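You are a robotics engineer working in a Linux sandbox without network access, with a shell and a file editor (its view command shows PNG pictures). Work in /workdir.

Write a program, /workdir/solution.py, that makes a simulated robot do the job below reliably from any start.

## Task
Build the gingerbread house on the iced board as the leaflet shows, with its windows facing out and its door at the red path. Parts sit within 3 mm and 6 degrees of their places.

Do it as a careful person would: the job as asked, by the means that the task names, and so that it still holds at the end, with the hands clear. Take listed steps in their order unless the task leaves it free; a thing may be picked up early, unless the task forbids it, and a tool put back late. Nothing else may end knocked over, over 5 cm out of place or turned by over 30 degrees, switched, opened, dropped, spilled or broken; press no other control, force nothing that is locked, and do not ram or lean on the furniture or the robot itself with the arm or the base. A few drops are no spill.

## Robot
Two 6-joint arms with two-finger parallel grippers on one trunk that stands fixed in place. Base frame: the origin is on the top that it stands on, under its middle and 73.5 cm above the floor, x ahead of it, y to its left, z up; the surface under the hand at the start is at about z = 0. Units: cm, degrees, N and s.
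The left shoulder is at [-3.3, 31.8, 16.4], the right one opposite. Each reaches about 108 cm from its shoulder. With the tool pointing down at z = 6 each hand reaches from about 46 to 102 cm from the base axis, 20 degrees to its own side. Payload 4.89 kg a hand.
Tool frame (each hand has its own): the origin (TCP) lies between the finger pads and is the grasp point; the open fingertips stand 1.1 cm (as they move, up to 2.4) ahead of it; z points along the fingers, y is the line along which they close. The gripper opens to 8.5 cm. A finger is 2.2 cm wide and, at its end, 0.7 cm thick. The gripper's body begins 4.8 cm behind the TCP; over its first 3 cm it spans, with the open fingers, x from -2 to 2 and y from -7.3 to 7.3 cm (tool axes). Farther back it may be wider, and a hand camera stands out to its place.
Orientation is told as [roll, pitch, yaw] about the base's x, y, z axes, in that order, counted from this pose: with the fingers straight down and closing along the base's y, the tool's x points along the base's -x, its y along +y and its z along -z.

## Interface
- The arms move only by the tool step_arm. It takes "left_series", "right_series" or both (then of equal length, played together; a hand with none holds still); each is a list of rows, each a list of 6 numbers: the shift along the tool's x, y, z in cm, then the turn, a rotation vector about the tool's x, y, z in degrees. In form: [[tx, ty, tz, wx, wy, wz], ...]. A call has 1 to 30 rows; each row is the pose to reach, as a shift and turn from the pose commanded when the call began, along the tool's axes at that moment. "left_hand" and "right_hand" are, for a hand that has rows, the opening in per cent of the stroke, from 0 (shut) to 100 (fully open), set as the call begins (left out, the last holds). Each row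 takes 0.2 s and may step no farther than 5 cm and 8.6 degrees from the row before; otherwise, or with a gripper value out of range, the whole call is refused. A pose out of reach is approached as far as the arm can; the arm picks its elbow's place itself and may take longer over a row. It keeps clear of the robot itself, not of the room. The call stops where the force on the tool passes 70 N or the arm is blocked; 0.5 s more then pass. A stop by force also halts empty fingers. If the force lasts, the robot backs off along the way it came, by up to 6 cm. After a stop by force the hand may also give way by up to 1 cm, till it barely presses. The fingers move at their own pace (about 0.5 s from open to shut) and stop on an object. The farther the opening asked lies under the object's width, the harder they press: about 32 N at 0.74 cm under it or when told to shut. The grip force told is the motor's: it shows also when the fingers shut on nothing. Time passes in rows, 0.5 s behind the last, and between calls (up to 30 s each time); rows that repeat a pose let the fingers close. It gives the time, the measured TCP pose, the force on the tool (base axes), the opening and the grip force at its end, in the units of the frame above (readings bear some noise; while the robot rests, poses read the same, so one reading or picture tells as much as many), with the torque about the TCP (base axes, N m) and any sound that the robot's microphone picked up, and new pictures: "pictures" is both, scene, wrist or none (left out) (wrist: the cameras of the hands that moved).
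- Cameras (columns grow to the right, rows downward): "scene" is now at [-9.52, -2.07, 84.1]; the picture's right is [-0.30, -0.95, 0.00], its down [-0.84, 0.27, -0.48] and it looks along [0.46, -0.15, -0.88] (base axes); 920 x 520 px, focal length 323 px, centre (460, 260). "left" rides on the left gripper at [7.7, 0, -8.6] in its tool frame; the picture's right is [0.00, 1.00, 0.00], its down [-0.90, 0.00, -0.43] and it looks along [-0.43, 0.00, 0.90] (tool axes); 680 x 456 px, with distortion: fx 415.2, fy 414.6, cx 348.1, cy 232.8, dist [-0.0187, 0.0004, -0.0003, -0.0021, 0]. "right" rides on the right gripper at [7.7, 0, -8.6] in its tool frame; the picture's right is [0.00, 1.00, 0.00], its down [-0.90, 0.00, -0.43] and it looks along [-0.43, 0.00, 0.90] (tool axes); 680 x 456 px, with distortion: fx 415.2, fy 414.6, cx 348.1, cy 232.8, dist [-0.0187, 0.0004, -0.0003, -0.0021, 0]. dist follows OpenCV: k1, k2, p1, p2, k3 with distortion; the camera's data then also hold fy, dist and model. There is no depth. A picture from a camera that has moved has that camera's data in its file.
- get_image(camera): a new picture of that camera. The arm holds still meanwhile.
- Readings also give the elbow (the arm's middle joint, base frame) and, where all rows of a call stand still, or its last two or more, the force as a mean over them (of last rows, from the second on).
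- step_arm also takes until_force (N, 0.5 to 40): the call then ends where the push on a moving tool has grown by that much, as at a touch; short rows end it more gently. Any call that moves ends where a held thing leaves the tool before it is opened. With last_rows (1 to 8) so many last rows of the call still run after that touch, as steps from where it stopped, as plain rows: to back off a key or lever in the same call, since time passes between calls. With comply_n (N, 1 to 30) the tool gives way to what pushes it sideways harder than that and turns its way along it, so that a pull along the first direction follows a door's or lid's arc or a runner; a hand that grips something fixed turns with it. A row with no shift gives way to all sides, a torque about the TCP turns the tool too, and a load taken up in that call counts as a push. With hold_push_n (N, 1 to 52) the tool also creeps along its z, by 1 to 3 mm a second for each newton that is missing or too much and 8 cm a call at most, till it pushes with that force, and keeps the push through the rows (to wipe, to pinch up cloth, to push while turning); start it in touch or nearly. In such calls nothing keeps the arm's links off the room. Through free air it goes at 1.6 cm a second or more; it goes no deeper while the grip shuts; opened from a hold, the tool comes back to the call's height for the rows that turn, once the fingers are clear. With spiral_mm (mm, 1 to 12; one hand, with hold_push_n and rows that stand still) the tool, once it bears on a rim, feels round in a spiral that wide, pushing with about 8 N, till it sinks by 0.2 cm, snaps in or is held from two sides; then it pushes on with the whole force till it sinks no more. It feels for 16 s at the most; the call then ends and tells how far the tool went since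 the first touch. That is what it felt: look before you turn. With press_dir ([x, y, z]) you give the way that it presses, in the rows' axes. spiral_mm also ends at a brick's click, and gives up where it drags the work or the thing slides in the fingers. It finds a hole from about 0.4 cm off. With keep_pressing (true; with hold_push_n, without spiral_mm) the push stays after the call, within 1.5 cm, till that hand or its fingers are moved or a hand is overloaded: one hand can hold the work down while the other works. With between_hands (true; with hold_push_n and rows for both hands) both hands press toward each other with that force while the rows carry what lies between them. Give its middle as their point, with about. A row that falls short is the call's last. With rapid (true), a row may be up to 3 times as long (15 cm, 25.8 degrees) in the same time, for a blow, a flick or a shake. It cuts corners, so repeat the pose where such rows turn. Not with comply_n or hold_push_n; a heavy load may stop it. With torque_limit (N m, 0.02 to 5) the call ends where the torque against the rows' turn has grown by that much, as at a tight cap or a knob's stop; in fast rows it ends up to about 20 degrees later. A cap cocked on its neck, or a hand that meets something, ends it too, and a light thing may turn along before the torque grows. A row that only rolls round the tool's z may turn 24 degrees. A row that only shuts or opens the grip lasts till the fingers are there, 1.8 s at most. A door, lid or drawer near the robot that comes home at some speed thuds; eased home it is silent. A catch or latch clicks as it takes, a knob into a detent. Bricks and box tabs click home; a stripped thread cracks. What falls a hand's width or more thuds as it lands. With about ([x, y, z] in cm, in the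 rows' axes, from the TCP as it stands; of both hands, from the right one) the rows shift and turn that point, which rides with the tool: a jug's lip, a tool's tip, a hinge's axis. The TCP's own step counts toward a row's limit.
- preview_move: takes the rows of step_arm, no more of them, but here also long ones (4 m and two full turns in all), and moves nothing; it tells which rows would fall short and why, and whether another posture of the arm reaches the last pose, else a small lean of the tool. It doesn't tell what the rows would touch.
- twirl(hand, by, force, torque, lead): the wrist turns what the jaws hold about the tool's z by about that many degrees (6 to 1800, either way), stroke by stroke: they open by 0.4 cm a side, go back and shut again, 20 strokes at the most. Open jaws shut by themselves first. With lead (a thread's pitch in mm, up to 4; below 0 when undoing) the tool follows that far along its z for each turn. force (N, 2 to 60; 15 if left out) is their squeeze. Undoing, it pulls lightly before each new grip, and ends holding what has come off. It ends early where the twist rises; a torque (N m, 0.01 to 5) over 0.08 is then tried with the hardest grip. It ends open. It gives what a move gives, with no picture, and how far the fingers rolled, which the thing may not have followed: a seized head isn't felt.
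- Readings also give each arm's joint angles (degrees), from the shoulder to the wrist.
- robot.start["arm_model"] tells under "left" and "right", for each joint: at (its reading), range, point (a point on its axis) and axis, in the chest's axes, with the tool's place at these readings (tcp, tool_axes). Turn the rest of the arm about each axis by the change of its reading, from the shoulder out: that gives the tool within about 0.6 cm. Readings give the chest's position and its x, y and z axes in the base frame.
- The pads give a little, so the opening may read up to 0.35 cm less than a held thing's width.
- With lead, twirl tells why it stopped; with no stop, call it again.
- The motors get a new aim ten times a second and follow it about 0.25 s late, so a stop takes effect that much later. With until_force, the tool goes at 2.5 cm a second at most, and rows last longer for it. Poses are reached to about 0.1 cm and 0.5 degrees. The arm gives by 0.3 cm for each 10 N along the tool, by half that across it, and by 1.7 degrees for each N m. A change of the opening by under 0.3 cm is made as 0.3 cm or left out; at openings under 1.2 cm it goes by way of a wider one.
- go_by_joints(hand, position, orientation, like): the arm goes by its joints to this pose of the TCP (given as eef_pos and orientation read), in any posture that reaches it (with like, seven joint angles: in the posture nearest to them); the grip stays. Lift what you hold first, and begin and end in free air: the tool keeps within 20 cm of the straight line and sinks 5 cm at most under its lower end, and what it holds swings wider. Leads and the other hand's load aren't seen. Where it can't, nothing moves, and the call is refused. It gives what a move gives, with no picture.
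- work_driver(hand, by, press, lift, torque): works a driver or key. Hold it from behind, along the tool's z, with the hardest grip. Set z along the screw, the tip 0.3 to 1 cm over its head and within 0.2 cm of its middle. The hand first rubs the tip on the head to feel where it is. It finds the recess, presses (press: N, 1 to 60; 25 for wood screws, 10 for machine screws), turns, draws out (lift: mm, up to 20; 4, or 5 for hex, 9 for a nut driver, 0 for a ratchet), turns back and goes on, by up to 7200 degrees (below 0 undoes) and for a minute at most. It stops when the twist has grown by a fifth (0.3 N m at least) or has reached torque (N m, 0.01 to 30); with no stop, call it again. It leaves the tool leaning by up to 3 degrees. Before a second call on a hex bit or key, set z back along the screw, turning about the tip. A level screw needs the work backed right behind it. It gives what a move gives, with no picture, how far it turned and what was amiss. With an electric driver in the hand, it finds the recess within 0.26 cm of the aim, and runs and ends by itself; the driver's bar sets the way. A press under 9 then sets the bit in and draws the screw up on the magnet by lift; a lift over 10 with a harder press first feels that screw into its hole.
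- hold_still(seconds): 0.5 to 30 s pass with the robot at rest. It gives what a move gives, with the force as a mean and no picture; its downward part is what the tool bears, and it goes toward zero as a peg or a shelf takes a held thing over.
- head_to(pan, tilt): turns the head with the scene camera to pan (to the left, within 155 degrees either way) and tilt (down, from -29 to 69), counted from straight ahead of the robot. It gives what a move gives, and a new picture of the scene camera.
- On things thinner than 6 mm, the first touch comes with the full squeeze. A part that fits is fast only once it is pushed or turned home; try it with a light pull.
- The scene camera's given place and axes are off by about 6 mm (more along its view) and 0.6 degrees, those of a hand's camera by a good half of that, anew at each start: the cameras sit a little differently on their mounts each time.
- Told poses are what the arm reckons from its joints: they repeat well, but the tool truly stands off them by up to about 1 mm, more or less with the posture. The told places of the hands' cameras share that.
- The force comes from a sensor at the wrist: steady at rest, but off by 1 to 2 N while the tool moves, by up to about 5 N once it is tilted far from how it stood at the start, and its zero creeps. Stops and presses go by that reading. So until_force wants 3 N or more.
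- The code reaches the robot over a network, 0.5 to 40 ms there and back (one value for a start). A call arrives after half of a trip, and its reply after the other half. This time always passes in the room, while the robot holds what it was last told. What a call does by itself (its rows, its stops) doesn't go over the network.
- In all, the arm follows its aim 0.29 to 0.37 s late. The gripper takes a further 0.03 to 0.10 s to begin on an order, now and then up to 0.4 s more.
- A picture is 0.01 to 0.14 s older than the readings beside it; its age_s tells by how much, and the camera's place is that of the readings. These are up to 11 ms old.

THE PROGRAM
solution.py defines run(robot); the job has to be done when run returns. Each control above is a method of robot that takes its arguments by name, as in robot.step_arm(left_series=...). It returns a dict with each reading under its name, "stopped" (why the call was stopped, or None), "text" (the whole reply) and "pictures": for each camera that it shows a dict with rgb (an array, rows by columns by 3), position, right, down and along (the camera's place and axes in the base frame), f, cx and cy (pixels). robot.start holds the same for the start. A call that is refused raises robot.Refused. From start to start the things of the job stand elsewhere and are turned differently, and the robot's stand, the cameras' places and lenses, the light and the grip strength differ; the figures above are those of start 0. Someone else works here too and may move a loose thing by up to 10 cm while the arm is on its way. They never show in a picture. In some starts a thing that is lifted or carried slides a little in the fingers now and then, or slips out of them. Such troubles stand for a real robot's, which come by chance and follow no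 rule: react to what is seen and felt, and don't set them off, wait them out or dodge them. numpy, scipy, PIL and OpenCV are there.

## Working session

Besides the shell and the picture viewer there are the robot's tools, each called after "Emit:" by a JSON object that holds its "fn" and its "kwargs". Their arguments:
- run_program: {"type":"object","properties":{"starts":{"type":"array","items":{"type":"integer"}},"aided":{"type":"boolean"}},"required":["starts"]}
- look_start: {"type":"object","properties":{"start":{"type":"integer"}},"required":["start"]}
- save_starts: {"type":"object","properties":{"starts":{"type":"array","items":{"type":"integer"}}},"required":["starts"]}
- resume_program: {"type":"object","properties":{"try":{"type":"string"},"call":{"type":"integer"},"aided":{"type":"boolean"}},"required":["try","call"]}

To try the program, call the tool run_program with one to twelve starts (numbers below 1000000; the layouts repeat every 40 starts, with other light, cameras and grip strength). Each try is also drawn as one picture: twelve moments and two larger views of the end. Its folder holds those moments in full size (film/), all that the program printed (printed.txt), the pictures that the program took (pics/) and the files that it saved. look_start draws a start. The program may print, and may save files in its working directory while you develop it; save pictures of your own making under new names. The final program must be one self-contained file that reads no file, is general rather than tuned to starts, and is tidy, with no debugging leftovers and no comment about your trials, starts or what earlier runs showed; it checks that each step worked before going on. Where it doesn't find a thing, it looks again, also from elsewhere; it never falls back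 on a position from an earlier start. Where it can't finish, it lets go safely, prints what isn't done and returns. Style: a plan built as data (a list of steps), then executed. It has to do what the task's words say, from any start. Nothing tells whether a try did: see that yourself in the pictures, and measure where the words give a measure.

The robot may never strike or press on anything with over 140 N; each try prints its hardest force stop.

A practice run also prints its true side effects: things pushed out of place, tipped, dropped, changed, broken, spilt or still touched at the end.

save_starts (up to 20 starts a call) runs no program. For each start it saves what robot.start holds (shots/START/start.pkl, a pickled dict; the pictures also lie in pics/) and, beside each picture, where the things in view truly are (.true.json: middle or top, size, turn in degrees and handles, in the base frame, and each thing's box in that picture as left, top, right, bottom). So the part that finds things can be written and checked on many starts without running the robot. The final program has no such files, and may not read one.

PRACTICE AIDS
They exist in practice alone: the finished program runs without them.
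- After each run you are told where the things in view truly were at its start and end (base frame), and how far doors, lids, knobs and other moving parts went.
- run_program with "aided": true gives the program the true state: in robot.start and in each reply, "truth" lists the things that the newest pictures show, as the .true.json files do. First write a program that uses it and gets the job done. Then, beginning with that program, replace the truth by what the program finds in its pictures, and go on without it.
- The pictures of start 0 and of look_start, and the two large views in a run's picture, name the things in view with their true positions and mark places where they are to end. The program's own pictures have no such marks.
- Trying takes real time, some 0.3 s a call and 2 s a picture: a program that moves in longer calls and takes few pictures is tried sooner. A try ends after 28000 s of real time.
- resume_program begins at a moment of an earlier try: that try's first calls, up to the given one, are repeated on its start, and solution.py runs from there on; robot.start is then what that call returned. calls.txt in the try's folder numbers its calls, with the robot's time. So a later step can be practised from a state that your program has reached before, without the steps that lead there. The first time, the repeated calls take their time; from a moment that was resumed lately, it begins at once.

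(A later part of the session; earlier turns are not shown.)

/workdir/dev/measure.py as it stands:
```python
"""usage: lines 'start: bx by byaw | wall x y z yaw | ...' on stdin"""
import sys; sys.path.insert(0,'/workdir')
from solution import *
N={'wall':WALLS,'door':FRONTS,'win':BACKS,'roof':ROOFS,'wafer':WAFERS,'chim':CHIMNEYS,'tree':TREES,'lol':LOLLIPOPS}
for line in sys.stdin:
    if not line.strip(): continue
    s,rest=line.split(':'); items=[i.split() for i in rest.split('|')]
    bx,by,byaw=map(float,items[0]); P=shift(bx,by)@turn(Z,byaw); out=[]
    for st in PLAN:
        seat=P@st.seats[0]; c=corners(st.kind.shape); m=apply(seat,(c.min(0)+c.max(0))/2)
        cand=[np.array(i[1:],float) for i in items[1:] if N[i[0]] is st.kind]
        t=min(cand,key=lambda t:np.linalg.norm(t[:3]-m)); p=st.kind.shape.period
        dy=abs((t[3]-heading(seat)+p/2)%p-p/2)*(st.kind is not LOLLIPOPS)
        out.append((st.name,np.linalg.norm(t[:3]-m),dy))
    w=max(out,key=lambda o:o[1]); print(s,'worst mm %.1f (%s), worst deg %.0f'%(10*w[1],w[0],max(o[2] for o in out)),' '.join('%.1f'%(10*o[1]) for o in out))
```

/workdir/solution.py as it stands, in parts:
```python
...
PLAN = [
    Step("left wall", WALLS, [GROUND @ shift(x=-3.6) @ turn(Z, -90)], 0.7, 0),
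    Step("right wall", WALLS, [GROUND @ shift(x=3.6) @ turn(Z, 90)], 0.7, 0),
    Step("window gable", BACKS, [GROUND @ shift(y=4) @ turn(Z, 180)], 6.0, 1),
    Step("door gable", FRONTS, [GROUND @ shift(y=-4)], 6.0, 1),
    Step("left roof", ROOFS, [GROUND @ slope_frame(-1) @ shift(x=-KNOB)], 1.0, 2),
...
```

View /workdir/runs/060_start310/film.png

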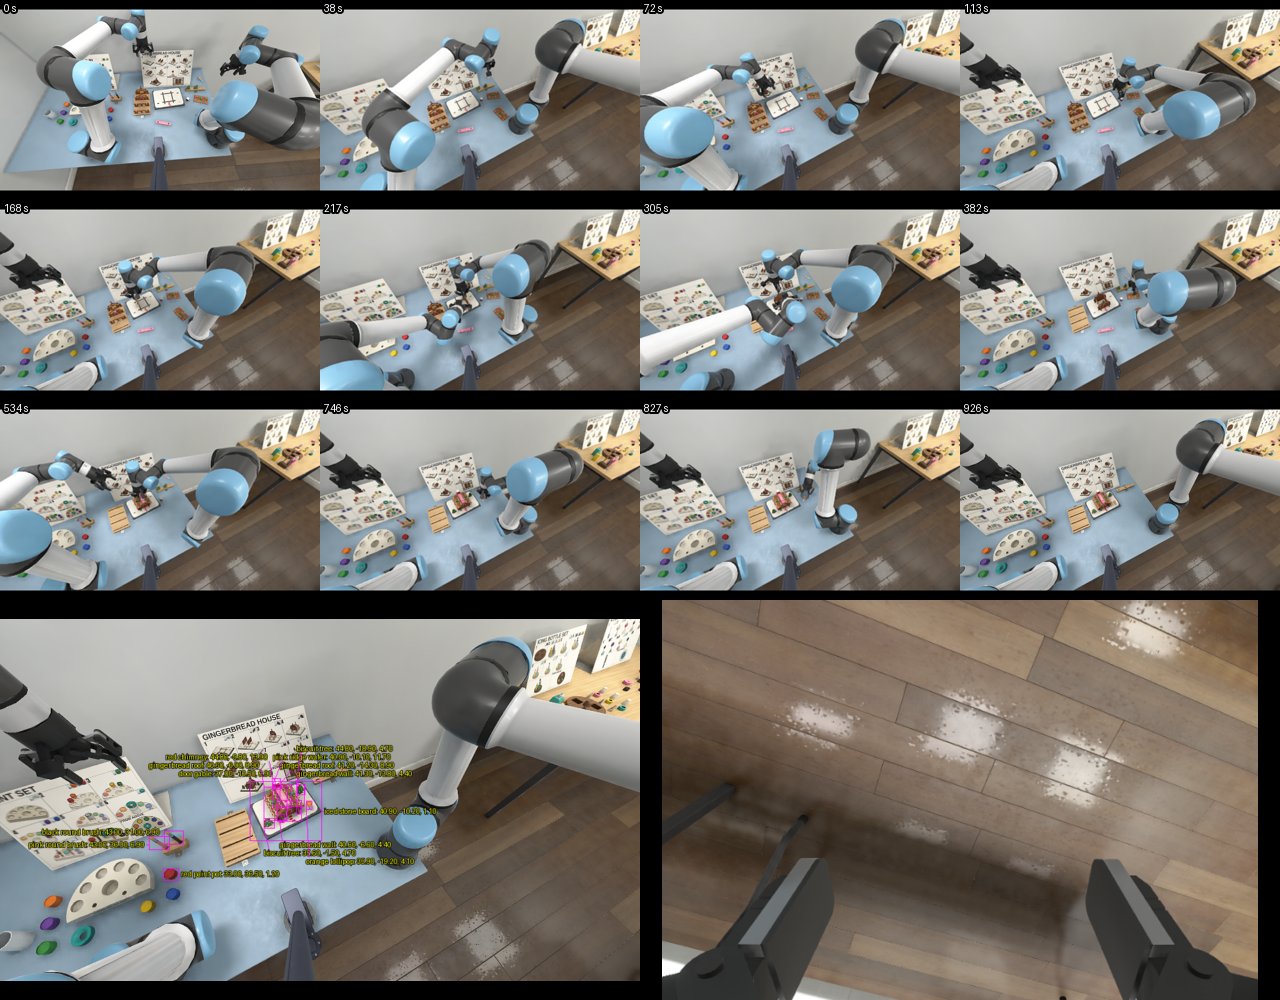

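Emit:
{"fn": "run_program", "kwargs": {"starts": [312,313,314,315,316,317,318,319,320,321,322,323]}}

```text
start 312: the program ran to its end; ended at 1310 s after 443 calls; force stops 0; side effects: none; picture: runs/061_start312/film.png
truly, at the start (base frame, cm): iced stone board middle [37.2, -10.3, 1.1], turned -88.0 degrees; gingerbread wall middle [23.5, 11.5, 3.4], turned -90.0 degrees; gingerbread wall middle [29.5, 11.5, 3.4], turned -90.0 degrees; door gable middle [35.5, 11.5, 5.9], turned -90.0 degrees; window gable middle [41.5, 11.5, 6.6], turned -90.0 degrees; gingerbread roof middle [17.0, -24.3, 1.1], turned 94.0 degrees; gingerbread roof middle [32.1, -32.8, 1.1], turned -172.0 degrees; pink ridge wafer middle [21.3, -7.4, 0.8], turned 44.0 degrees; red chimney middle [12.6, -9.4, 1.5], turned 51.0 degrees; biscuit tree middle [43.5, -35.5, 3.7], turned -90.0 degrees; biscuit tree middle [43.5, -28.7, 3.7], turned -90.0 degrees; orange lollipop middle [40.7, -43.5, 1.2], turned -178.0 degrees; gingerbread leaflet middle [57.9, -11.0, 13.3], turned -90.0 degrees; black round brush middle [38.0, 31.0, 6.9], turned -90.0 degrees
truly, at the end (base frame, cm): iced stone board middle [37.2, -10.3, 1.1], turned -88.0 degrees; gingerbread wall middle [37.0, -6.7, 4.4], turned -178.0 degrees; gingerbread wall middle [37.3, -13.9, 4.4], turned 2.0 degrees; door gable middle [33.2, -10.5, 6.9], turned -88.0 degrees; window gable middle [41.2, -10.2, 7.6], turned 92.0 degrees; gingerbread roof middle [37.0, -6.2, 8.9], turned 92.0 degrees; gingerbread roof middle [37.3, -14.5, 8.9], turned -88.0 degrees; pink ridge wafer middle [37.2, -10.4, 11.7], turned 93.0 degrees; red chimney middle [41.2, -10.2, 13.9], turned -87.0 degrees; biscuit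 tree middle [40.5, -19.2, 4.7], turned -88.0 degrees; biscuit tree middle [32.3, -1.6, 4.7], turned -88.0 degrees; orange lollipop middle [31.7, -19.0, 4.1], turned -38.0 degrees; black round brush middle [38.0, 31.0, 6.9], turned -90.0 degrees; pink round brush middle [38.0, 36.0, 6.9], turned -90.0 degrees
left wall: did not find all of the kit.
lollipop: the lollipop slipped out of the fingers.
lollipop: the lollipop has turned too far in the fingers.
lollipop: the lollipop slipped out of the fingers.

start 313: the program ran to its end; ended at 893 s after 303 calls; force stops 0; side effects: none; picture: runs/061_start313/film.png
truly, at the start (base frame, cm): iced stone board middle [40.7, -19.7, 1.1], turned -91.0 degrees; gingerbread wall middle [28.5, 1.5, 3.4], turned -90.0 degrees; gingerbread wall middle [34.5, 1.5, 3.4], turned -90.0 degrees; door gable middle [40.5, 1.5, 5.9], turned -90.0 degrees; window gable middle [46.5, 1.5, 6.6], turned -90.0 degrees; gingerbread roof middle [36.3, -42.5, 1.1], turned -19.0 degrees; gingerbread roof middle [18.4, -20.6, 1.1], turned -49.0 degrees; red chimney middle [20.0, -0.9, 1.5], turned -85.0 degrees; biscuit tree middle [48.5, -45.5, 3.7], turned -90.0 degrees; biscuit tree middle [48.5, -38.7, 3.7], turned -90.0 degrees; orange lollipop middle [56.8, -49.8, 1.2], turned -142.0 degrees; gingerbread leaflet middle [63.1, -19.7, 13.3], turned -89.0 degrees; black round brush middle [43.0, 21.0, 6.9], turned -90.0 degrees; pink round brush middle [43.0, 26.0, 6.9], turned -90.0 degrees
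truly, at the end (base frame, cm): iced stone board middle [40.7, -19.7, 1.1], turned -91.0 degrees; gingerbread wall middle [40.7, -16.1, 4.4], turned 179.0 degrees; gingerbread wall middle [40.6, -23.3, 4.4], turned -1.0 degrees; door gable middle [36.7, -19.5, 6.9], turned -91.0 degrees; window gable middle [44.7, -19.7, 7.6], turned 89.0 degrees; gingerbread roof middle [40.7, -15.5, 8.9], turned 89.0 degrees; gingerbread roof middle [40.6, -23.7, 8.9], turned -91.0 degrees; pink ridge wafer middle [40.6, -19.6, 11.7], turned -91.0 degrees; red chimney middle [44.6, -19.6, 13.9], turned 89.0 degrees; biscuit tree middle [43.6, -28.7, 4.7], turned -91.0 degrees; biscuit tree middle [36.3, -10.6, 4.7], turned -91.0 degrees; orange lollipop middle [34.7, -28.0, 4.1], turned -144.0 degrees; pink round brush middle [43.0, 26.0, 6.9], turned -90.0 degrees; black round brush middle [43.0, 21.0, 6.9], turned -90.0 degrees; red paint pot middle [33.0, 26.5, 1.2], turned -90.0 degrees; paint set leaflet middle [62.9, 45.0, 13.3], turned -90.0 degrees

start 314: the program ran to its end; ended at 1083 s after 366 calls; force stops 0; side effects: none; picture: runs/061_start314/film.png
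truly, at the start (base frame, cm): iced stone board middle [37.0, -21.2, 1.1], turned -91.0 degrees; gingerbread wall middle [23.5, 1.5, 3.4], turned -90.0 degrees; gingerbread wall middle [29.5, 1.5, 3.4], turned -90.0 degrees; door gable middle [35.5, 1.5, 5.9], turned -90.0 degrees; window gable middle [41.5, 1.5, 6.6], turned -90.0 degrees; gingerbread roof middle [22.3, -41.9, 1.1], turned -175.0 degrees; gingerbread roof middle [32.3, -48.5, 1.1], turned -172.0 degrees; pink ridge wafer middle [10.0, -21.6, 0.8], turned -130.0 degrees; red chimney middle [22.4, -32.3, 1.5], turned -122.0 degrees; biscuit tree middle [43.5, -45.5, 3.7], turned -90.0 degrees; biscuit tree middle [43.5, -38.7, 3.7], turned -90.0 degrees; orange lollipop middle [48.8, -47.0, 1.2], turned -25.0 degrees; gingerbread leaflet middle [58.2, -21.3, 13.3], turned -89.0 degrees; black round brush middle [38.0, 21.0, 6.9], turned -90.0 degrees; pink round brush middle [38.0, 26.0, 6.9], turned -90.0 degrees
truly, at the end (base frame, cm): iced stone board middle [37.0, -21.2, 1.1], turned -91.0 degrees; gingerbread wall middle [37.0, -17.6, 4.4], turned 179.0 degrees; gingerbread wall middle [36.9, -24.7, 4.4], turned -1.0 degrees; door gable middle [33.0, -21.0, 6.9], turned -91.0 degrees; window gable middle [41.0, -21.2, 7.6], turned 89.0 degrees; gingerbread roof middle [36.9, -25.2, 8.9], turned -91.0 degrees; gingerbread roof middle [37.0, -17.0, 8.9], turned 89.0 degrees; pink ridge wafer middle [36.9, -21.1, 11.7], turned -90.0 degrees; red chimney middle [41.1, -21.1, 13.9], turned 89.0 degrees; biscuit tree middle [39.8, -30.2, 4.7], turned -91.0 degrees; biscuit tree middle [32.6, -12.1, 4.7], turned -91.0 degrees; orange lollipop middle [31.1, -29.6, 4.1], turned -158.0 degrees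; pink round brush middle [38.0, 26.0, 6.9], turned -90.0 degrees; black round brush middle [38.0, 21.0, 6.9], turned -90.0 degrees; paint set leaflet middle [57.9, 45.0, 13.3], turned -90.0 degrees; red paint pot middle [28.0, 26.5, 1.2], turned -90.0 degrees

start 315: the program ran to its end; ended at 833 s after 292 calls; force stops 0; side effects: none; picture: runs/061_start315/film.png
truly, at the start (base frame, cm): iced stone board middle [38.2, -9.7, 1.1], turned -91.0 degrees; gingerbread wall middle [28.5, 11.5, 3.4], turned -90.0 degrees; gingerbread wall middle [34.5, 11.5, 3.4], turned -90.0 degrees; door gable middle [40.5, 11.5, 5.9], turned -90.0 degrees; window gable middle [46.5, 11.5, 6.6], turned -90.0 degrees; gingerbread roof middle [28.2, -35.9, 1.1], turned 2.0 degrees; gingerbread roof middle [39.8, -29.3, 1.1], turned 79.0 degrees; pink ridge wafer middle [16.1, -14.9, 0.8], turned 155.0 degrees; red chimney middle [36.7, -37.9, 1.5], turned -3.0 degrees; biscuit tree middle [48.5, -35.5, 3.7], turned -90.0 degrees; biscuit tree middle [48.5, -28.7, 3.7], turned -90.0 degrees; gingerbread leaflet middle [61.5, -11.3, 13.3], turned -91.0 degrees; black round brush middle [43.0, 31.0, 6.9], turned -90.0 degrees; pink round brush middle [43.0, 36.0, 6.9], turned -90.0 degrees
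truly, at the end (base frame, cm): iced stone board middle [38.2, -9.7, 1.1], turned -91.0 degrees; gingerbread wall middle [38.2, -6.0, 4.4], turned 179.0 degrees; gingerbread wall middle [38.1, -13.2, 4.4], turned -1.0 degrees; door gable middle [34.1, -9.6, 6.9], turned -91.0 degrees; window gable middle [42.1, -9.7, 7.6], turned 89.0 degrees; gingerbread roof middle [38.0, -13.7, 8.9], turned -91.0 degrees; gingerbread roof middle [38.3, -5.5, 8.9], turned 89.0 degrees; pink ridge wafer middle [38.1, -9.6, 11.7], turned 89.0 degrees; red chimney middle [42.1, -9.6, 13.9], turned 179.0 degrees; biscuit tree middle [41.0, -18.8, 4.7], turned -90.0 degrees; biscuit tree middle [33.9, -0.6, 4.7], turned -92.0 degrees; orange lollipop middle [32.2, -18.0, 4.1], turned -150.0 degrees; black round brush middle [43.0, 31.0, 6.9], turned -90.0 degrees; pink round brush middle [43.0, 36.0, 6.9], turned -90.0 degrees; red paint pot middle [33.0, 36.5, 1.2], turned -90.0 degrees

start 316: the program ran to its end; ended at 867 s after 284 calls; force stops 0; side effects: none; picture: runs/061_start316/film.png
truly, at the start (base frame, cm): iced stone board middle [35.4, -10.9, 1.1], turned -89.0 degrees; gingerbread wall middle [23.5, 11.5, 3.4], turned -90.0 degrees; gingerbread wall middle [29.5, 11.5, 3.4], turned -90.0 degrees; door gable middle [35.5, 11.5, 5.9], turned -90.0 degrees; window gable middle [41.5, 11.5, 6.6], turned -90.0 degrees; gingerbread roof middle [15.7, -25.7, 1.1], turned -17.0 degrees; gingerbread roof middle [33.0, -33.2, 1.1], turned 159.0 degrees; pink ridge wafer middle [14.8, -10.9, 0.8], turned -111.0 degrees; red chimney middle [11.9, -3.0, 1.5], turned -11.0 degrees; biscuit tree middle [43.5, -35.5, 3.7], turned -90.0 degrees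; biscuit tree middle [43.5, -28.7, 3.7], turned -90.0 degrees; orange lollipop middle [36.1, -43.8, 1.2], turned 110.0 degrees; gingerbread leaflet middle [57.8, -10.3, 13.3], turned -88.0 degrees; black round brush middle [38.0, 31.0, 6.9], turned -90.0 degrees
truly, at the end (base frame, cm): iced stone board middle [35.4, -10.9, 1.1], turned -89.0 degrees; gingerbread wall middle [35.3, -7.4, 4.4], turned -179.0 degrees; gingerbread wall middle [35.4, -14.6, 4.4], turned 1.0 degrees; door gable middle [31.4, -11.0, 6.9], turned -89.0 degrees; window gable middle [39.4, -10.9, 7.6], turned 91.0 degrees; gingerbread roof middle [35.4, -15.0, 8.9], turned -89.0 degrees; gingerbread roof middle [35.4, -6.8, 8.9], turned 91.0 degrees; pink ridge wafer middle [35.4, -10.9, 11.7], turned -89.0 degrees; red chimney middle [39.4, -10.8, 13.9], turned -89.0 degrees; biscuit tree middle [38.5, -19.9, 4.7], turned -89.0 degrees; biscuit tree middle [30.8, -2.0, 4.7], turned -89.0 degrees; orange lollipop middle [29.7, -19.5, 4.1], turned -143.0 degrees; black round brush middle [38.0, 31.0, 6.9], turned -90.0 degrees; pink round brush middle [38.0, 36.0, 6.9], turned -90.0 degrees
right tree: the tree slipped out of the fingers.

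start 317: the program ran to its end; ended at 887 s after 292 calls; force stops 0; side effects: none; picture: runs/061_start317/film.png
truly, at the start (base frame, cm): iced stone board middle [34.6, -11.4, 1.1], turned -94.0 degrees; gingerbread wall middle [23.5, 11.5, 3.4], turned -90.0 degrees; gingerbread wall middle [29.5, 11.5, 3.4], turned -90.0 degrees; door gable middle [35.5, 11.5, 5.9], turned -90.0 degrees; window gable middle [41.5, 11.5, 6.6], turned -90.0 degrees; gingerbread roof middle [12.2, -24.7, 1.1], turned 140.0 degrees; gingerbread roof middle [30.7, -33.8, 1.1], turned 169.0 degrees; pink ridge wafer middle [15.0, 0.5, 0.8], turned -114.0 degrees; biscuit tree middle [43.5, -35.5, 3.7], turned -90.0 degrees; biscuit tree middle [43.5, -28.7, 3.7], turned -90.0 degrees; orange lollipop middle [52.5, -38.2, 1.2], turned 52.0 degrees; gingerbread leaflet middle [57.4, -8.9, 13.3], turned -92.0 degrees; black round brush middle [38.0, 31.0, 6.9], turned -90.0 degrees
truly, at the end (base frame, cm): iced stone board middle [34.6, -11.4, 1.1], turned -94.0 degrees; gingerbread wall middle [34.8, -7.8, 4.4], turned 176.0 degrees; gingerbread wall middle [34.3, -15.0, 4.4], turned -4.0 degrees; door gable middle [30.5, -11.1, 6.9], turned -94.0 degrees; window gable middle [38.6, -11.7, 7.6], turned 86.0 degrees; gingerbread roof middle [34.9, -7.3, 8.9], turned 86.0 degrees; gingerbread roof middle [34.2, -15.5, 8.9], turned -94.0 degrees; pink ridge wafer middle [34.5, -11.4, 11.7], turned -94.0 degrees; red chimney middle [38.6, -11.7, 13.9], turned 86.0 degrees; biscuit tree middle [37.0, -20.6, 4.7], turned -94.0 degrees; biscuit tree middle [30.7, -2.1, 4.7], turned -94.0 degrees; orange lollipop middle [28.3, -19.5, 4.1], turned -149.0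 degrees; black round brush middle [38.0, 31.0, 6.9], turned -90.0 degrees; pink round brush middle [38.0, 36.0, 6.9], turned -90.0 degrees

start 318: the program ran to its end; ended at 1003 s after 333 calls; force stops 0; side effects: none; picture: runs/061_start318/film.png
truly, at the start (base frame, cm): iced stone board middle [36.1, -10.2, 1.1], turned -90.0 degrees; gingerbread wall middle [23.5, 11.5, 3.4], turned -90.0 degrees; gingerbread wall middle [29.5, 11.5, 3.4], turned -90.0 degrees; door gable middle [35.5, 11.5, 5.9], turned -90.0 degrees; window gable middle [41.5, 11.5, 6.6], turned -90.0 degrees; gingerbread roof middle [23.4, -34.6, 1.1], turned 180.0 degrees; gingerbread roof middle [34.4, -40.6, 1.1], turned 155.0 degrees; pink ridge wafer middle [15.8, -10.6, 0.8], turned -164.0 degrees; red chimney middle [12.1, -27.6, 1.5], turned -93.0 degrees; biscuit tree middle [43.5, -35.5, 3.7], turned -90.0 degrees; biscuit tree middle [43.5, -28.7, 3.7], turned -90.0 degrees; orange lollipop middle [34.0, -27.6, 1.2], turned 17.0 degrees; gingerbread leaflet middle [56.4, -5.2, 13.3], turned -90.0 degrees; black round brush middle [38.0, 31.0, 6.9], turned -90.0 degrees; pink round brush middle [38.0, 36.0, 6.9], turned -90.0 degrees
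truly, at the end (base frame, cm): iced stone board middle [36.1, -10.2, 1.1], turned -90.0 degrees; gingerbread wall middle [36.0, -6.6, 4.4], turned -180.0 degrees; gingerbread wall middle [36.1, -13.8, 4.4], turned 0.0 degrees; door gable middle [32.0, -10.2, 6.9], turned -90.0 degrees; window gable middle [40.0, -10.1, 7.6], turned 90.0 degrees; gingerbread roof middle [36.1, -14.3, 8.9], turned -90.0 degrees; gingerbread roof middle [36.0, -6.0, 8.9], turned 90.0 degrees; pink ridge wafer middle [36.0, -10.2, 11.7], turned 90.0 degrees; red chimney middle [40.1, -10.2, 13.9], turned 180.0 degrees; biscuit tree middle [39.1, -19.2, 4.7], turned -90.0 degrees; biscuit tree middle [31.5, -1.2, 4.7], turned -90.0 degrees; orange lollipop middle [30.3, -18.7, 4.1], turned -136.0 degrees; black round brush middle [38.0, 31.0, 6.9], turned -90.0 degrees; pink round brush middle [38.0, 36.0, 6.9], turned -90.0 degrees
left roof: the roof slipped out of the fingers.

start 319: the program ran to its end; ended at 802 s after 273 calls; force stops 0; side effects: none; picture: runs/061_start319/film.png
truly, at the start (base frame, cm): iced stone board middle [40.6, -34.6, 1.1], turned -91.0 degrees; gingerbread wall middle [28.5, -13.5, 3.4], turned -90.0 degrees; gingerbread wall middle [34.5, -13.5, 3.4], turned -90.0 degrees; door gable middle [40.5, -13.5, 5.9], turned -90.0 degrees; window gable middle [46.5, -13.5, 6.6], turned -90.0 degrees; gingerbread roof middle [27.9, -55.7, 1.1], turned -10.0 degrees; pink ridge wafer middle [15.9, -28.1, 0.8], turned 133.0 degrees; red chimney middle [29.3, -65.8, 1.5], turned 21.0 degrees; biscuit tree middle [48.5, -60.5, 3.7], turned -90.0 degrees; biscuit tree middle [48.5, -53.7, 3.7], turned -90.0 degrees; orange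 lollipop middle [39.8, -54.6, 1.2], turned 10.0 degrees; black round brush middle [43.0, 6.0, 6.9], turned -90.0 degrees; pink round brush middle [43.0, 11.0, 6.9], turned -90.0 degrees; red paint pot middle [33.0, 11.5, 1.2], turned -90.0 degrees; blue paint pot middle [25.5, 11.5, 1.2], turned -90.0 degrees; yellow paint pot middle [25.0, 19.5, 1.2], turned -90.0 degrees
truly, at the end (base frame, cm): iced stone board middle [40.6, -34.6, 1.1], turned -91.0 degrees; gingerbread wall middle [40.6, -31.1, 4.4], turned 179.0 degrees; gingerbread wall middle [40.5, -38.2, 4.4], turned -1.0 degrees; door gable middle [36.6, -34.5, 6.9], turned -91.0 degrees; window gable middle [44.6, -34.6, 7.6], turned 89.0 degrees; gingerbread roof middle [40.5, -38.7, 8.9], turned -91.0 degrees; gingerbread roof middle [40.7, -30.5, 8.9], turned 89.0 degrees; pink ridge wafer middle [40.5, -34.5, 11.7], turned 89.0 degrees; red chimney middle [44.6, -34.6, 13.9], turned -91.0 degrees; biscuit tree middle [43.3, -43.7, 4.7], turned -91.0 degrees; biscuit tree middle [36.3, -25.6, 4.7], turned -91.0 degrees; orange lollipop middle [34.6, -43.0, 4.1], turned -176.0 degrees; paint set leaflet middle [62.9, 30.0, 13.3], turned -90.0 degrees; pink round brush middle [43.0, 11.0, 6.9], turned -90.0 degrees; paint stand middle [38.2, 30.0, 1.5], turned -90.0 degrees; black round brush middle [43.0, 6.0, 6.9], turned -90.0 degrees

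start 320: the program ran to its end; ended at 1162 s after 380 calls; force stops 0; side effects: none; picture: runs/061_start320/film.png
truly, at the start (base frame, cm): iced stone board middle [38.1, -15.3, 1.1], turned -90.0 degrees; gingerbread wall middle [28.5, 6.5, 3.4], turned -90.0 degrees; gingerbread wall middle [34.5, 6.5, 3.4], turned -90.0 degrees; door gable middle [40.5, 6.5, 5.9], turned -90.0 degrees; window gable middle [46.5, 6.5, 6.6], turned -90.0 degrees; gingerbread roof middle [15.0, -28.2, 1.1], turned -170.0 degrees; gingerbread roof middle [32.1, -41.7, 1.1], turned 93.0 degrees; pink ridge wafer middle [16.3, -5.9, 0.8], turned -91.0 degrees; red chimney middle [21.3, -13.6, 1.5], turned -3.0 degrees; biscuit tree middle [48.5, -40.5, 3.7], turned -90.0 degrees; biscuit tree middle [48.5, -33.7, 3.7], turned -90.0 degrees; orange lollipop middle [59.3, -41.4, 1.2], turned -156.0 degrees; gingerbread leaflet middle [61.5, -13.7, 13.3], turned -90.0 degrees; black round brush middle [43.0, 26.0, 6.9], turned -90.0 degrees; pink round brush middle [43.0, 31.0, 6.9], turned -90.0 degrees
truly, at the end (base frame, cm): iced stone board middle [38.1, -15.3, 1.1], turned -90.0 degrees; gingerbread wall middle [38.1, -11.7, 4.4], turned 180.0 degrees; gingerbread wall middle [38.1, -18.9, 4.4], turned 0.0 degrees; door gable middle [34.1, -15.3, 6.9], turned -91.0 degrees; window gable middle [42.1, -15.3, 7.6], turned 90.0 degrees; gingerbread roof middle [38.0, -19.4, 8.9], turned -90.0 degrees; gingerbread roof middle [38.2, -11.2, 8.9], turned 90.0 degrees; pink ridge wafer middle [38.1, -15.3, 11.7], turned -90.0 degrees; red chimney middle [42.2, -15.3, 13.9], turned 180.0 degrees; biscuit tree middle [41.1, -24.3, 4.7], turned -90.0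 degrees; biscuit tree middle [33.7, -6.2, 4.7], turned -91.0 degrees; orange lollipop middle [32.3, -23.7, 4.1], turned -142.0 degrees; pink round brush middle [43.0, 31.0, 6.9], turned -90.0 degrees; black round brush middle [43.0, 26.0, 6.9], turned -90.0 degrees; red paint pot middle [33.0, 31.5, 1.2], turned -90.0 degrees

start 321: the program ran to its end; ended at 835 s after 283 calls; force stops 0; side effects: none; picture: runs/061_start321/film.png
truly, at the start (base frame, cm): iced stone board middle [35.0, -11.0, 1.1], turned -90.0 degrees; gingerbread wall middle [23.5, 11.5, 3.4], turned -90.0 degrees; gingerbread wall middle [29.5, 11.5, 3.4], turned -90.0 degrees; door gable middle [35.5, 11.5, 5.9], turned -90.0 degrees; window gable middle [41.5, 11.5, 6.6], turned -90.0 degrees; gingerbread roof middle [5.4, -24.0, 1.1], turned 36.0 degrees; gingerbread roof middle [31.0, -32.6, 1.1], turned -137.0 degrees; pink ridge wafer middle [17.1, -6.0, 0.8], turned 148.0 degrees; red chimney middle [20.5, -22.3, 1.5], turned 16.0 degrees; biscuit tree middle [43.5, -35.5, 3.7], turned -90.0 degrees; biscuit tree middle [43.5, -28.7, 3.7], turned -90.0 degrees; gingerbread leaflet middle [57.8, -9.7, 13.3], turned -89.0 degrees; black round brush middle [38.0, 31.0, 6.9], turned -90.0 degrees
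truly, at the end (base frame, cm): iced stone board middle [35.0, -11.0, 1.1], turned -90.0 degrees; gingerbread wall middle [35.0, -7.4, 4.4], turned -180.0 degrees; gingerbread wall middle [35.0, -14.6, 4.4], turned 0.0 degrees; door gable middle [31.0, -11.0, 6.9], turned -90.0 degrees; window gable middle [39.0, -11.0, 7.6], turned 90.0 degrees; gingerbread roof middle [35.0, -6.9, 8.9], turned 90.0 degrees; gingerbread roof middle [35.0, -15.1, 8.9], turned -90.0 degrees; pink ridge wafer middle [34.9, -11.1, 11.7], turned 90.0 degrees; red chimney middle [39.0, -11.0, 13.9], turned -90.0 degrees; biscuit tree middle [38.0, -19.9, 4.7], turned -90.0 degrees; biscuit tree middle [30.5, -2.0, 4.7], turned -90.0 degrees; orange lollipop middle [29.2, -19.5, 4.1], turned -142.0 degrees; black round brush middle [38.0, 31.0, 6.9], turned -90.0 degrees; pink round brush middle [38.0, 36.0, 6.9], turned -90.0 degrees

start 322: the program ran to its end; ended at 1720 s after 548 calls; force stops 0; side effects: none; picture: runs/061_start322/film.png
truly, at the start (base frame, cm): iced stone board middle [35.4, -19.1, 1.1], turned 91.0 degrees; gingerbread wall middle [28.5, 11.5, 3.4], turned -90.0 degrees; gingerbread wall middle [34.5, 11.5, 3.4], turned -90.0 degrees; door gable middle [40.5, 11.5, 5.9], turned -90.0 degrees; window gable middle [46.5, 11.5, 6.6], turned -90.0 degrees; gingerbread roof middle [18.8, -15.5, 1.1], turned 169.0 degrees; pink ridge wafer middle [16.8, -26.8, 0.8], turned 86.0 degrees; red chimney middle [28.6, -2.5, 1.5], turned -41.0 degrees; biscuit tree middle [48.5, -35.5, 3.7], turned -90.0 degrees; biscuit tree middle [48.5, -28.7, 3.7], turned -90.0 degrees; orange lollipop middle [52.8, -37.4, 1.2], turned 74.0 degrees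; gingerbread leaflet middle [62.9, -11.1, 13.3], turned -89.0 degrees; black round brush middle [43.0, 31.0, 6.9], turned -90.0 degrees; pink round brush middle [43.0, 36.0, 6.9], turned -90.0 degrees
truly, at the end (base frame, cm): iced stone board middle [35.4, -19.1, 1.1], turned 91.0 degrees; gingerbread wall middle [35.5, -22.7, 4.4], turned 1.0 degrees; gingerbread wall middle [35.3, -15.5, 4.4], turned -179.0 degrees; door gable middle [39.4, -19.1, 6.9], turned 91.0 degrees; window gable middle [31.4, -19.2, 7.6], turned -88.0 degrees; gingerbread roof middle [35.3, -15.0, 8.9], turned 91.0 degrees; gingerbread roof middle [35.5, -23.3, 8.9], turned -89.0 degrees; pink ridge wafer middle [35.4, -19.2, 11.7], turned 91.0 degrees; red chimney middle [31.5, -19.2, 13.9], turned 0.0 degrees; biscuit tree middle [40.2, -28.0, 4.7], turned -89.0 degrees; biscuit tree middle [32.1, -10.2, 4.7], turned -89.0 degrees; orange lollipop middle [40.9, -10.7, 4.1], turned -52.0 degrees; black round brush middle [43.0, 31.0, 6.9], turned -90.0 degrees; pink round brush middle [43.0, 36.0, 6.9], turned -90.0 degrees; red paint pot middle [33.0, 36.5, 1.2], turned -90.0 degrees
lollipop: the hand touched something on its way to the lollipop.
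lollipop: the lollipop slipped out of the fingers.

start 323: the program ran to its end; ended at 930 s after 312 calls; force stops 0; side effects: none; picture: runs/061_start323/film.png
truly, at the start (base frame, cm): iced stone board middle [35.0, -9.7, 1.1], turned -91.0 degrees; gingerbread wall middle [23.5, 11.5, 3.4], turned -90.0 degrees; gingerbread wall middle [29.5, 11.5, 3.4], turned -90.0 degrees; door gable middle [35.5, 11.5, 5.9], turned -90.0 degrees; window gable middle [41.5, 11.5, 6.6], turned -90.0 degrees; gingerbread roof middle [3.9, -29.3, 1.1], turned -106.0 degrees; gingerbread roof middle [30.4, -34.1, 1.1], turned 169.0 degrees; pink ridge wafer middle [16.6, -15.3, 0.8], turned -88.0 degrees; red chimney middle [13.6, -8.9, 1.5], turned 167.0 degrees; biscuit tree middle [43.5, -35.5, 3.7], turned -90.0 degrees; biscuit tree middle [43.5, -28.7, 3.7], turned -90.0 degrees; orange lollipop middle [56.3, -39.7, 1.2], turned 155.0 degrees; gingerbread leaflet middle [57.4, -11.5, 13.3], turned -91.0 degrees; black round brush middle [38.0, 31.0, 6.9], turned -90.0 degrees
truly, at the end (base frame, cm): iced stone board middle [35.0, -9.7, 1.1], turned -91.0 degrees; gingerbread wall middle [35.0, -6.1, 4.4], turned 180.0 degrees; gingerbread wall middle [34.9, -13.3, 4.4], turned 0.0 degrees; door gable middle [31.0, -9.6, 6.9], turned -91.0 degrees; window gable middle [39.0, -9.7, 7.6], turned 89.0 degrees; gingerbread roof middle [35.0, -13.8, 8.9], turned -90.0 degrees; gingerbread roof middle [35.0, -5.5, 8.9], turned 90.0 degrees; pink ridge wafer middle [35.0, -9.6, 11.7], turned -90.0 degrees; red chimney middle [39.0, -9.6, 13.9], turned -1.0 degrees; biscuit tree middle [37.9, -18.7, 4.7], turned -91.0 degrees; biscuit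 tree middle [30.5, -0.7, 4.7], turned -91.0 degrees; orange lollipop middle [29.1, -18.2, 4.1], turned -144.0 degrees; black round brush middle [38.0, 31.0, 6.9], turned -90.0 degrees; pink round brush middle [38.0, 36.0, 6.9], turned -90.0 degrees
```

```bash
cd /workdir && cat > dev/batch061.txt <<'EOF'
312: 37.2 -10.3 -88 | wall 37.0 -6.7 4.4 -178 | wall 37.3 -13.9 4.4 2 | door 33.2 -10.5 6.9 -88 | win 41.2 -10.2 7.6 92 | roof 37.0 -6.2 8.9 92 | roof 37.3 -14.5 8.9 -88 | wafer 37.2 -10.4 11.7 93 | chim 41.2 -10.2 13.9 -87 | tree 40.5 -19.2 4.7 -88 | tree 32.3 -1.6 4.7 -88 | lol 31.7 -19.0 4.1 0
313: 40.7 -19.7 -91 | wall 40.7 -16.1 4.4 179 | wall 40.6 -23.3 4.4 -1 | door 36.7 -19.5 6.9 -91 | win 44.7 -19.7 7.6 89 | roof 40.7 -15.5 8.9 89 | roof 40.6 -23.7 8.9 -91 | wafer 40.6 -19.6 11.7 -91 | chim 44.6 -19.6 13.9 89 | tree 43.6 -28.7 4.7 -91 | tree 36.3 -10.6 4.7 -91 | lol 34.7 -28.0 4.1 0
314: 37.0 -21.2 -91 | wall 37.0 -17.6 4.4 179 | wall 36.9 -24.7 4.4 -1 | door 33.0 -21.0 6.9 -91 | win 41.0 -21.2 7.6 89 | roof 36.9 -25.2 8.9 -91 | roof 37.0 -17.0 8.9 89 | wafer 36.9 -21.1 11.7 -90 | chim 41.1 -21.1 13.9 89 | tree 39.8 -30.2 4.7 -91 | tree 32.6 -12.1 4.7 -91 | lol 31.1 -29.6 4.1 0
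315: 38.2 -9.7 -91 | wall 38.2 -6.0 4.4 179 | wall 38.1 -13.2 4.4 -1 | door 34.1 -9.6 6.9 -91 | win 42.1 -9.7 7.6 89 | roof 38.0 -13.7 8.9 -91 | roof 38.3 -5.5 8.9 89 | wafer 38.1 -9.6 11.7 89 | chim 42.1 -9.6 13.9 179 | tree 41.0 -18.8 4.7 -90 | tree 33.9 -0.6 4.7 -92 | lol 32.2 -18.0 4.1 0
316: 35.4 -10.9 -89 | wall 35.3 -7.4 4.4 -179 | wall 35.4 -14.6 4.4 1 | door 31.4 -11.0 6.9 -89 | win 39.4 -10.9 7.6 91 | roof 35.4 -15.0 8.9 -89 | roof 35.4 -6.8 8.9 91 | wafer 35.4 -10.9 11.7 -89 | chim 39.4 -10.8 13.9 -89 | tree 38.5 -19.9 4.7 -89 | tree 30.8 -2.0 4.7 -89 | lol 29.7 -19.5 4.1 0
317: 34.6 -11.4 -94 | wall 34.8 -7.8 4.4 176 | wall 34.3 -15.0 4.4 -4 | door 30.5 -11.1 6.9 -94 | win 38.6 -11.7 7.6 86 | roof 34.9 -7.3 8.9 86 | roof 34.2 -15.5 8.9 -94 | wafer 34.5 -11.4 11.7 -94 | chim 38.6 -11.7 13.9 86 | tree 37.0 -20.6 4.7 -94 | tree 30.7 -2.1 4.7 -94 | lol 28.3 -19.5 4.1 0
318: 36.1 -10.2 -90 | wall 36.0 -6.6 4.4 -180 | wall 36.1 -13.8 4.4 0 | door 32.0 -10.2 6.9 -90 | win 40.0 -10.1 7.6 90 | roof 36.1 -14.3 8.9 -90 | roof 36.0 -6.0 8.9 90 | wafer 36.0 -10.2 11.7 90 | chim 40.1 -10.2 13.9 180 | tree 39.1 -19.2 4.7 -90 | tree 31.5 -1.2 4.7 -90 | lol 30.3 -18.7 4.1 0
319: 40.6 -34.6 -91 | wall 40.6 -31.1 4.4 179 | wall 40.5 -38.2 4.4 -1 | door 36.6 -34.5 6.9 -91 | win 44.6 -34.6 7.6 89 | roof 40.5 -38.7 8.9 -91 | roof 40.7 -30.5 8.9 89 | wafer 40.5 -34.5 11.7 89 | chim 44.6 -34.6 13.9 -91 | tree 43.3 -43.7 4.7 -91 | tree 36.3 -25.6 4.7 -91 | lol 34.6 -43.0 4.1 0
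320: 38.1 -15.3 -90 | wall 38.1 -11.7 4.4 180 | wall 38.1 -18.9 4.4 0 | door 34.1 -15.3 6.9 -91 | win 42.1 -15.3 7.6 90 | roof 38.0 -19.4 8.9 -90 | roof 38.2 -11.2 8.9 90 | wafer 38.1 -15.3 11.7 -90 | chim 42.2 -15.3 13.9 180 | tree 41.1 -24.3 4.7 -90 | tree 33.7 -6.2 4.7 -91 | lol 32.3 -23.7 4.1 0
321: 35.0 -11.0 -90 | wall 35.0 -7.4 4.4 -180 | wall 35.0 -14.6 4.4 0 | door 31.0 -11.0 6.9 -90 | win 39.0 -11.0 7.6 90 | roof 35.0 -6.9 8.9 90 | roof 35.0 -15.1 8.9 -90 | wafer 34.9 -11.1 11.7 90 | chim 39.0 -11.0 13.9 -90 | tree 38.0 -19.9 4.7 -90 | tree 30.5 -2.0 4.7 -90 | lol 29.2 -19.5 4.1 0
322: 35.4 -19.1 91 | wall 35.5 -22.7 4.4 1 | wall 35.3 -15.5 4.4 -179 | door 39.4 -19.1 6.9 91 | win 31.4 -19.2 7.6 -88 | roof 35.3 -15.0 8.9 91 | roof 35.5 -23.3 8.9 -89 | wafer 35.4 -19.2 11.7 91 | chim 31.5 -19.2 13.9 0 | tree 40.2 -28.0 4.7 -89 | tree 32.1 -10.2 4.7 -89 | lol 40.9 -10.7 4.1 0
323: 35.0 -9.7 -91 | wall 35.0 -6.1 4.4 180 | wall 34.9 -13.3 4.4 0 | door 31.0 -9.6 6.9 -91 | win 39.0 -9.7 7.6 89 | roof 35.0 -13.8 8.9 -90 | roof 35.0 -5.5 8.9 90 | wafer 35.0 -9.6 11.7 -90 | chim 39.0 -9.6 13.9 -1 | tree 37.9 -18.7 4.7 -91 | tree 30.5 -0.7 4.7 -91 | lol 29.1 -18.2 4.1 0
EOF
python dev/measure.py < dev/batch061.txt; python - <<'EOF'
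import sys; sys.path.insert(0,'/workdir')
from solution import *
for st in PLAN: print(st.name, st.kind.shape.period)
EOF
for s in 312 316 318 322; do echo == $s; cat runs/061_start$s/printed.txt; done; cmp solution.py runs/061_start322/solution.py && echo same
```

```text
312 worst mm 1.6 (left tree), worst deg 1 0.7 0.3 0.6 0.6 0.8 1.5 1.0 0.6 1.6 0.2 0.5
313 worst mm 2.0 (chimney), worst deg 0 0.6 0.4 0.9 1.3 1.6 0.9 1.4 2.0 0.6 0.8 1.2
314 worst mm 2.0 (chimney), worst deg 1 0.6 1.1 0.9 1.3 1.6 0.9 1.4 2.0 0.6 0.7 0.7
315 worst mm 2.0 (chimney), worst deg 1 1.2 1.1 1.3 1.1 1.4 1.6 1.4 2.0 0.5 0.6 1.2
316 worst mm 1.2 (right wall), worst deg 0 1.1 1.2 0.9 0.3 0.9 0.9 0.0 0.6 0.6 0.8 0.7
317 worst mm 1.3 (right roof), worst deg 0 0.5 0.5 0.6 1.1 0.7 1.3 1.0 0.6 0.4 0.4 1.0
318 worst mm 1.7 (left roof), worst deg 0 1.0 0.0 1.5 1.0 1.7 0.6 1.0 0.5 1.0 0.0 0.5
319 worst mm 1.5 (right tree), worst deg 0 1.2 0.4 0.9 0.3 0.7 0.7 1.4 0.9 0.9 1.5 0.7
320 worst mm 1.4 (left tree), worst deg 1 0.0 0.0 0.5 0.0 1.2 1.2 0.0 1.1 1.4 0.0 1.1
321 worst mm 1.4 (ridge wafer), worst deg 0 0.0 0.0 0.5 0.0 0.6 0.6 1.4 0.5 0.0 1.0 0.5
322 worst mm 2.6 (lollipop), worst deg 1 0.4 0.4 0.6 0.7 1.4 0.7 1.0 1.2 1.5 1.5 2.6
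323 worst mm 1.8 (chimney), worst deg 1 0.6 0.4 0.9 0.3 1.6 0.9 1.0 1.8 1.8 0.8 1.2
left wall 360
right wall 360
window gable 360
door gable 360
left roof 360
right roof 360
ridge wafer 180
chimney 90
left tree 180
right tree 180
lollipop 360
== 312
left wall: did not find all of the kit.
lollipop: the lollipop slipped out of the fingers.
lollipop: the lollipop has turned too far in the fingers.
lollipop: the lollipop slipped out of the fingers.
== 316
right tree: the tree slipped out of the fingers.
== 318
left roof: the roof slipped out of the fingers.
== 322
lollipop: the hand touched something on its way to the lollipop.
lollipop: the lollipop slipped out of the fingers.
same
```

View /workdir/runs/061_start322/film.png

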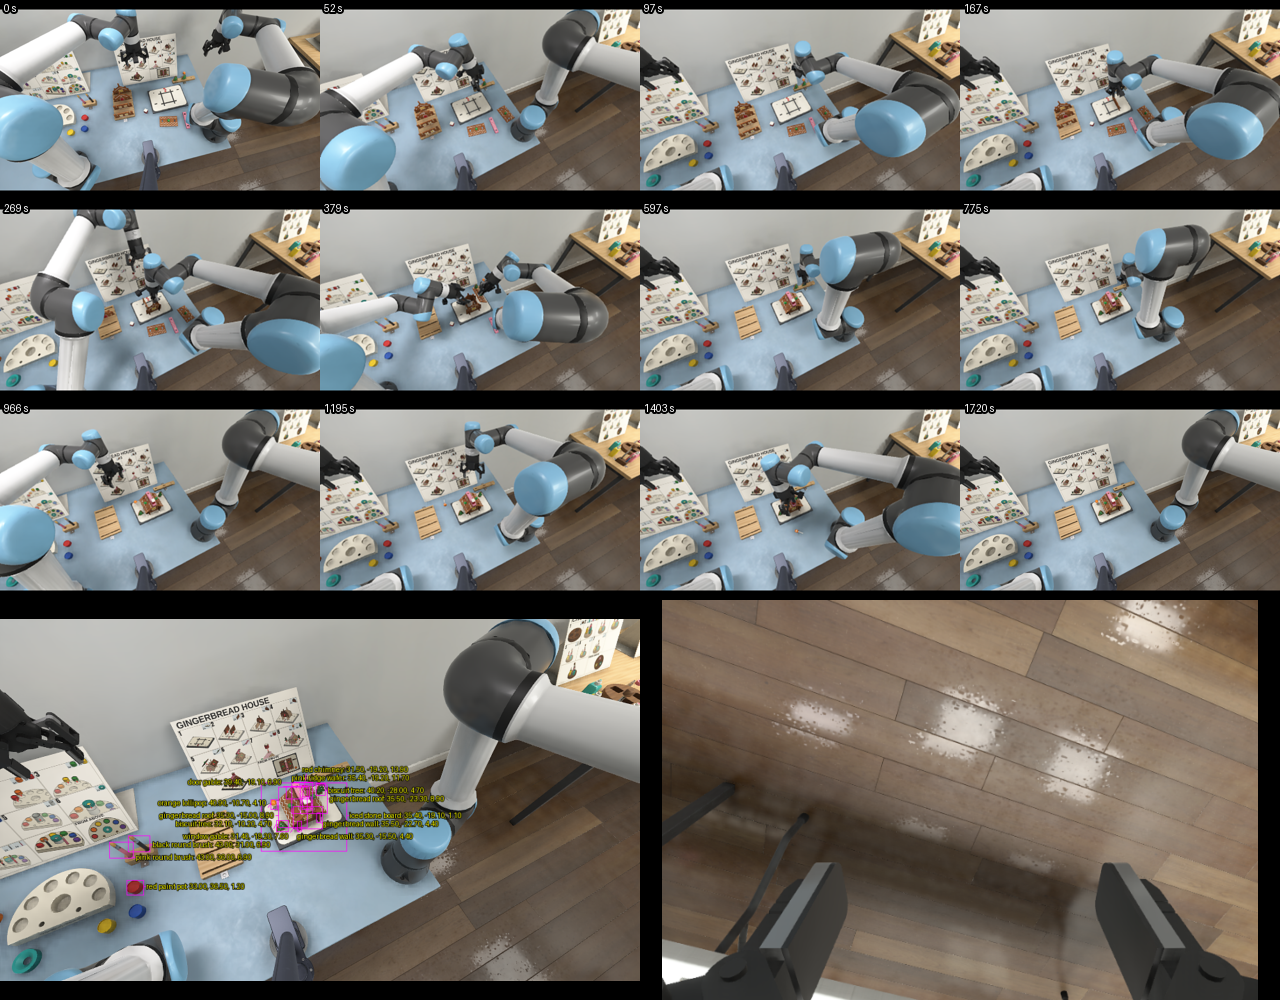

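View /workdir/runs/061_start312/film.png

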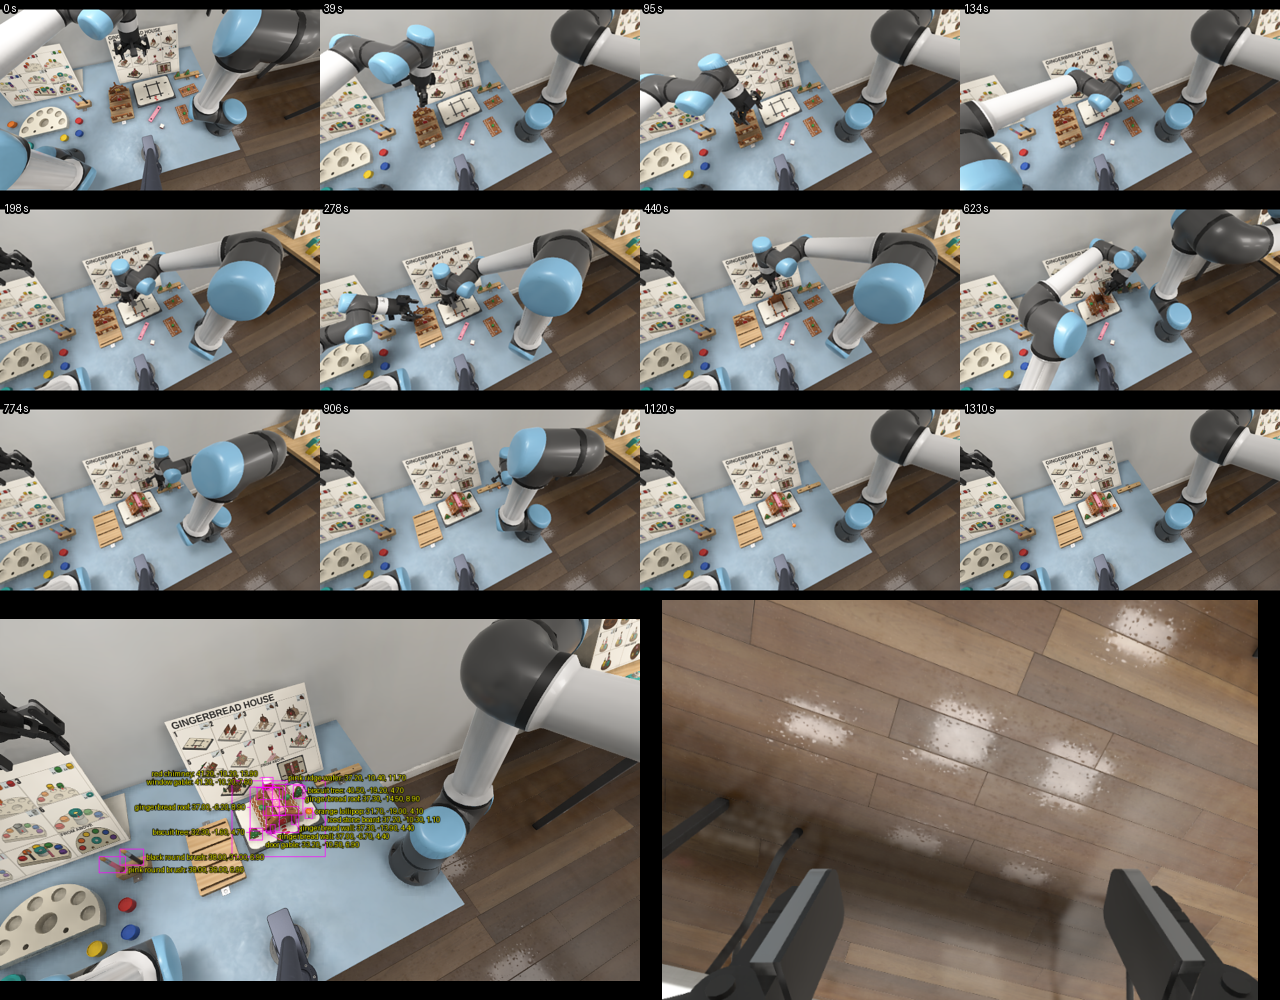

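```bash
cd /workdir && head -3 runs/061_start322/calls.txt | cut -c1-250; grep -n -i "stop\|touch\|thud\|grown" runs/061_start322/calls.txt | cut -c1-260 | tail -30; grep -n -B14 -A4 "touched something on its way" solution.py
```

```text
1 1.6 s step_arm
2 3.1 s step_arm
3 5.6 s step_arm
2133-            return False
2134-        return True
2135-
2136-    def close_in(self, arm, part, grasp):
2137-        """Brings the open fingers round the part, looking again at each stage; False if it has moved."""
2138-        picture = self.travel(arm, part.pose @ grasp.place @ shift(z=-BACK_OFF), grasp.grip.opening)
2139-        for back, leeway, pace in ((3.6, 1.5, 1.0), (0, 0.3, 0.3), (0, 0.4, 0.2)):
2140-            before, last = part.pose, pace < 0.3
2141-            if not self.sight(picture, part) or (part.offset(before) > (leeway, 12)).any():
2142-                return False
2143-            if self.space(arm, part).gap(arm.linkage.joints(part.pose @ grasp.place), grasp.grip.opening)[0] < -0.3:
2144-                return False
2145-            if not arm.follow(arm.line(part.pose @ grasp.place @ shift(z=-back), pace), look=not last, until_force=4):
2146-                arm.back_off(5)
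2147:                raise Setback(f"the hand touched something on its way to the {part.kind.name}")
2148-            picture = None if last else arm.picture()
2149-        return True
2150-
2151-    def take(self, arm, part, grasp):
```

Emit:
{"fn": "save_starts", "kwargs": {"starts": [322]}}

```text
shots/322: start.pkl, pics/000_scene.true.json, pics/000_right.true.json, pics/000_left.true.json
```

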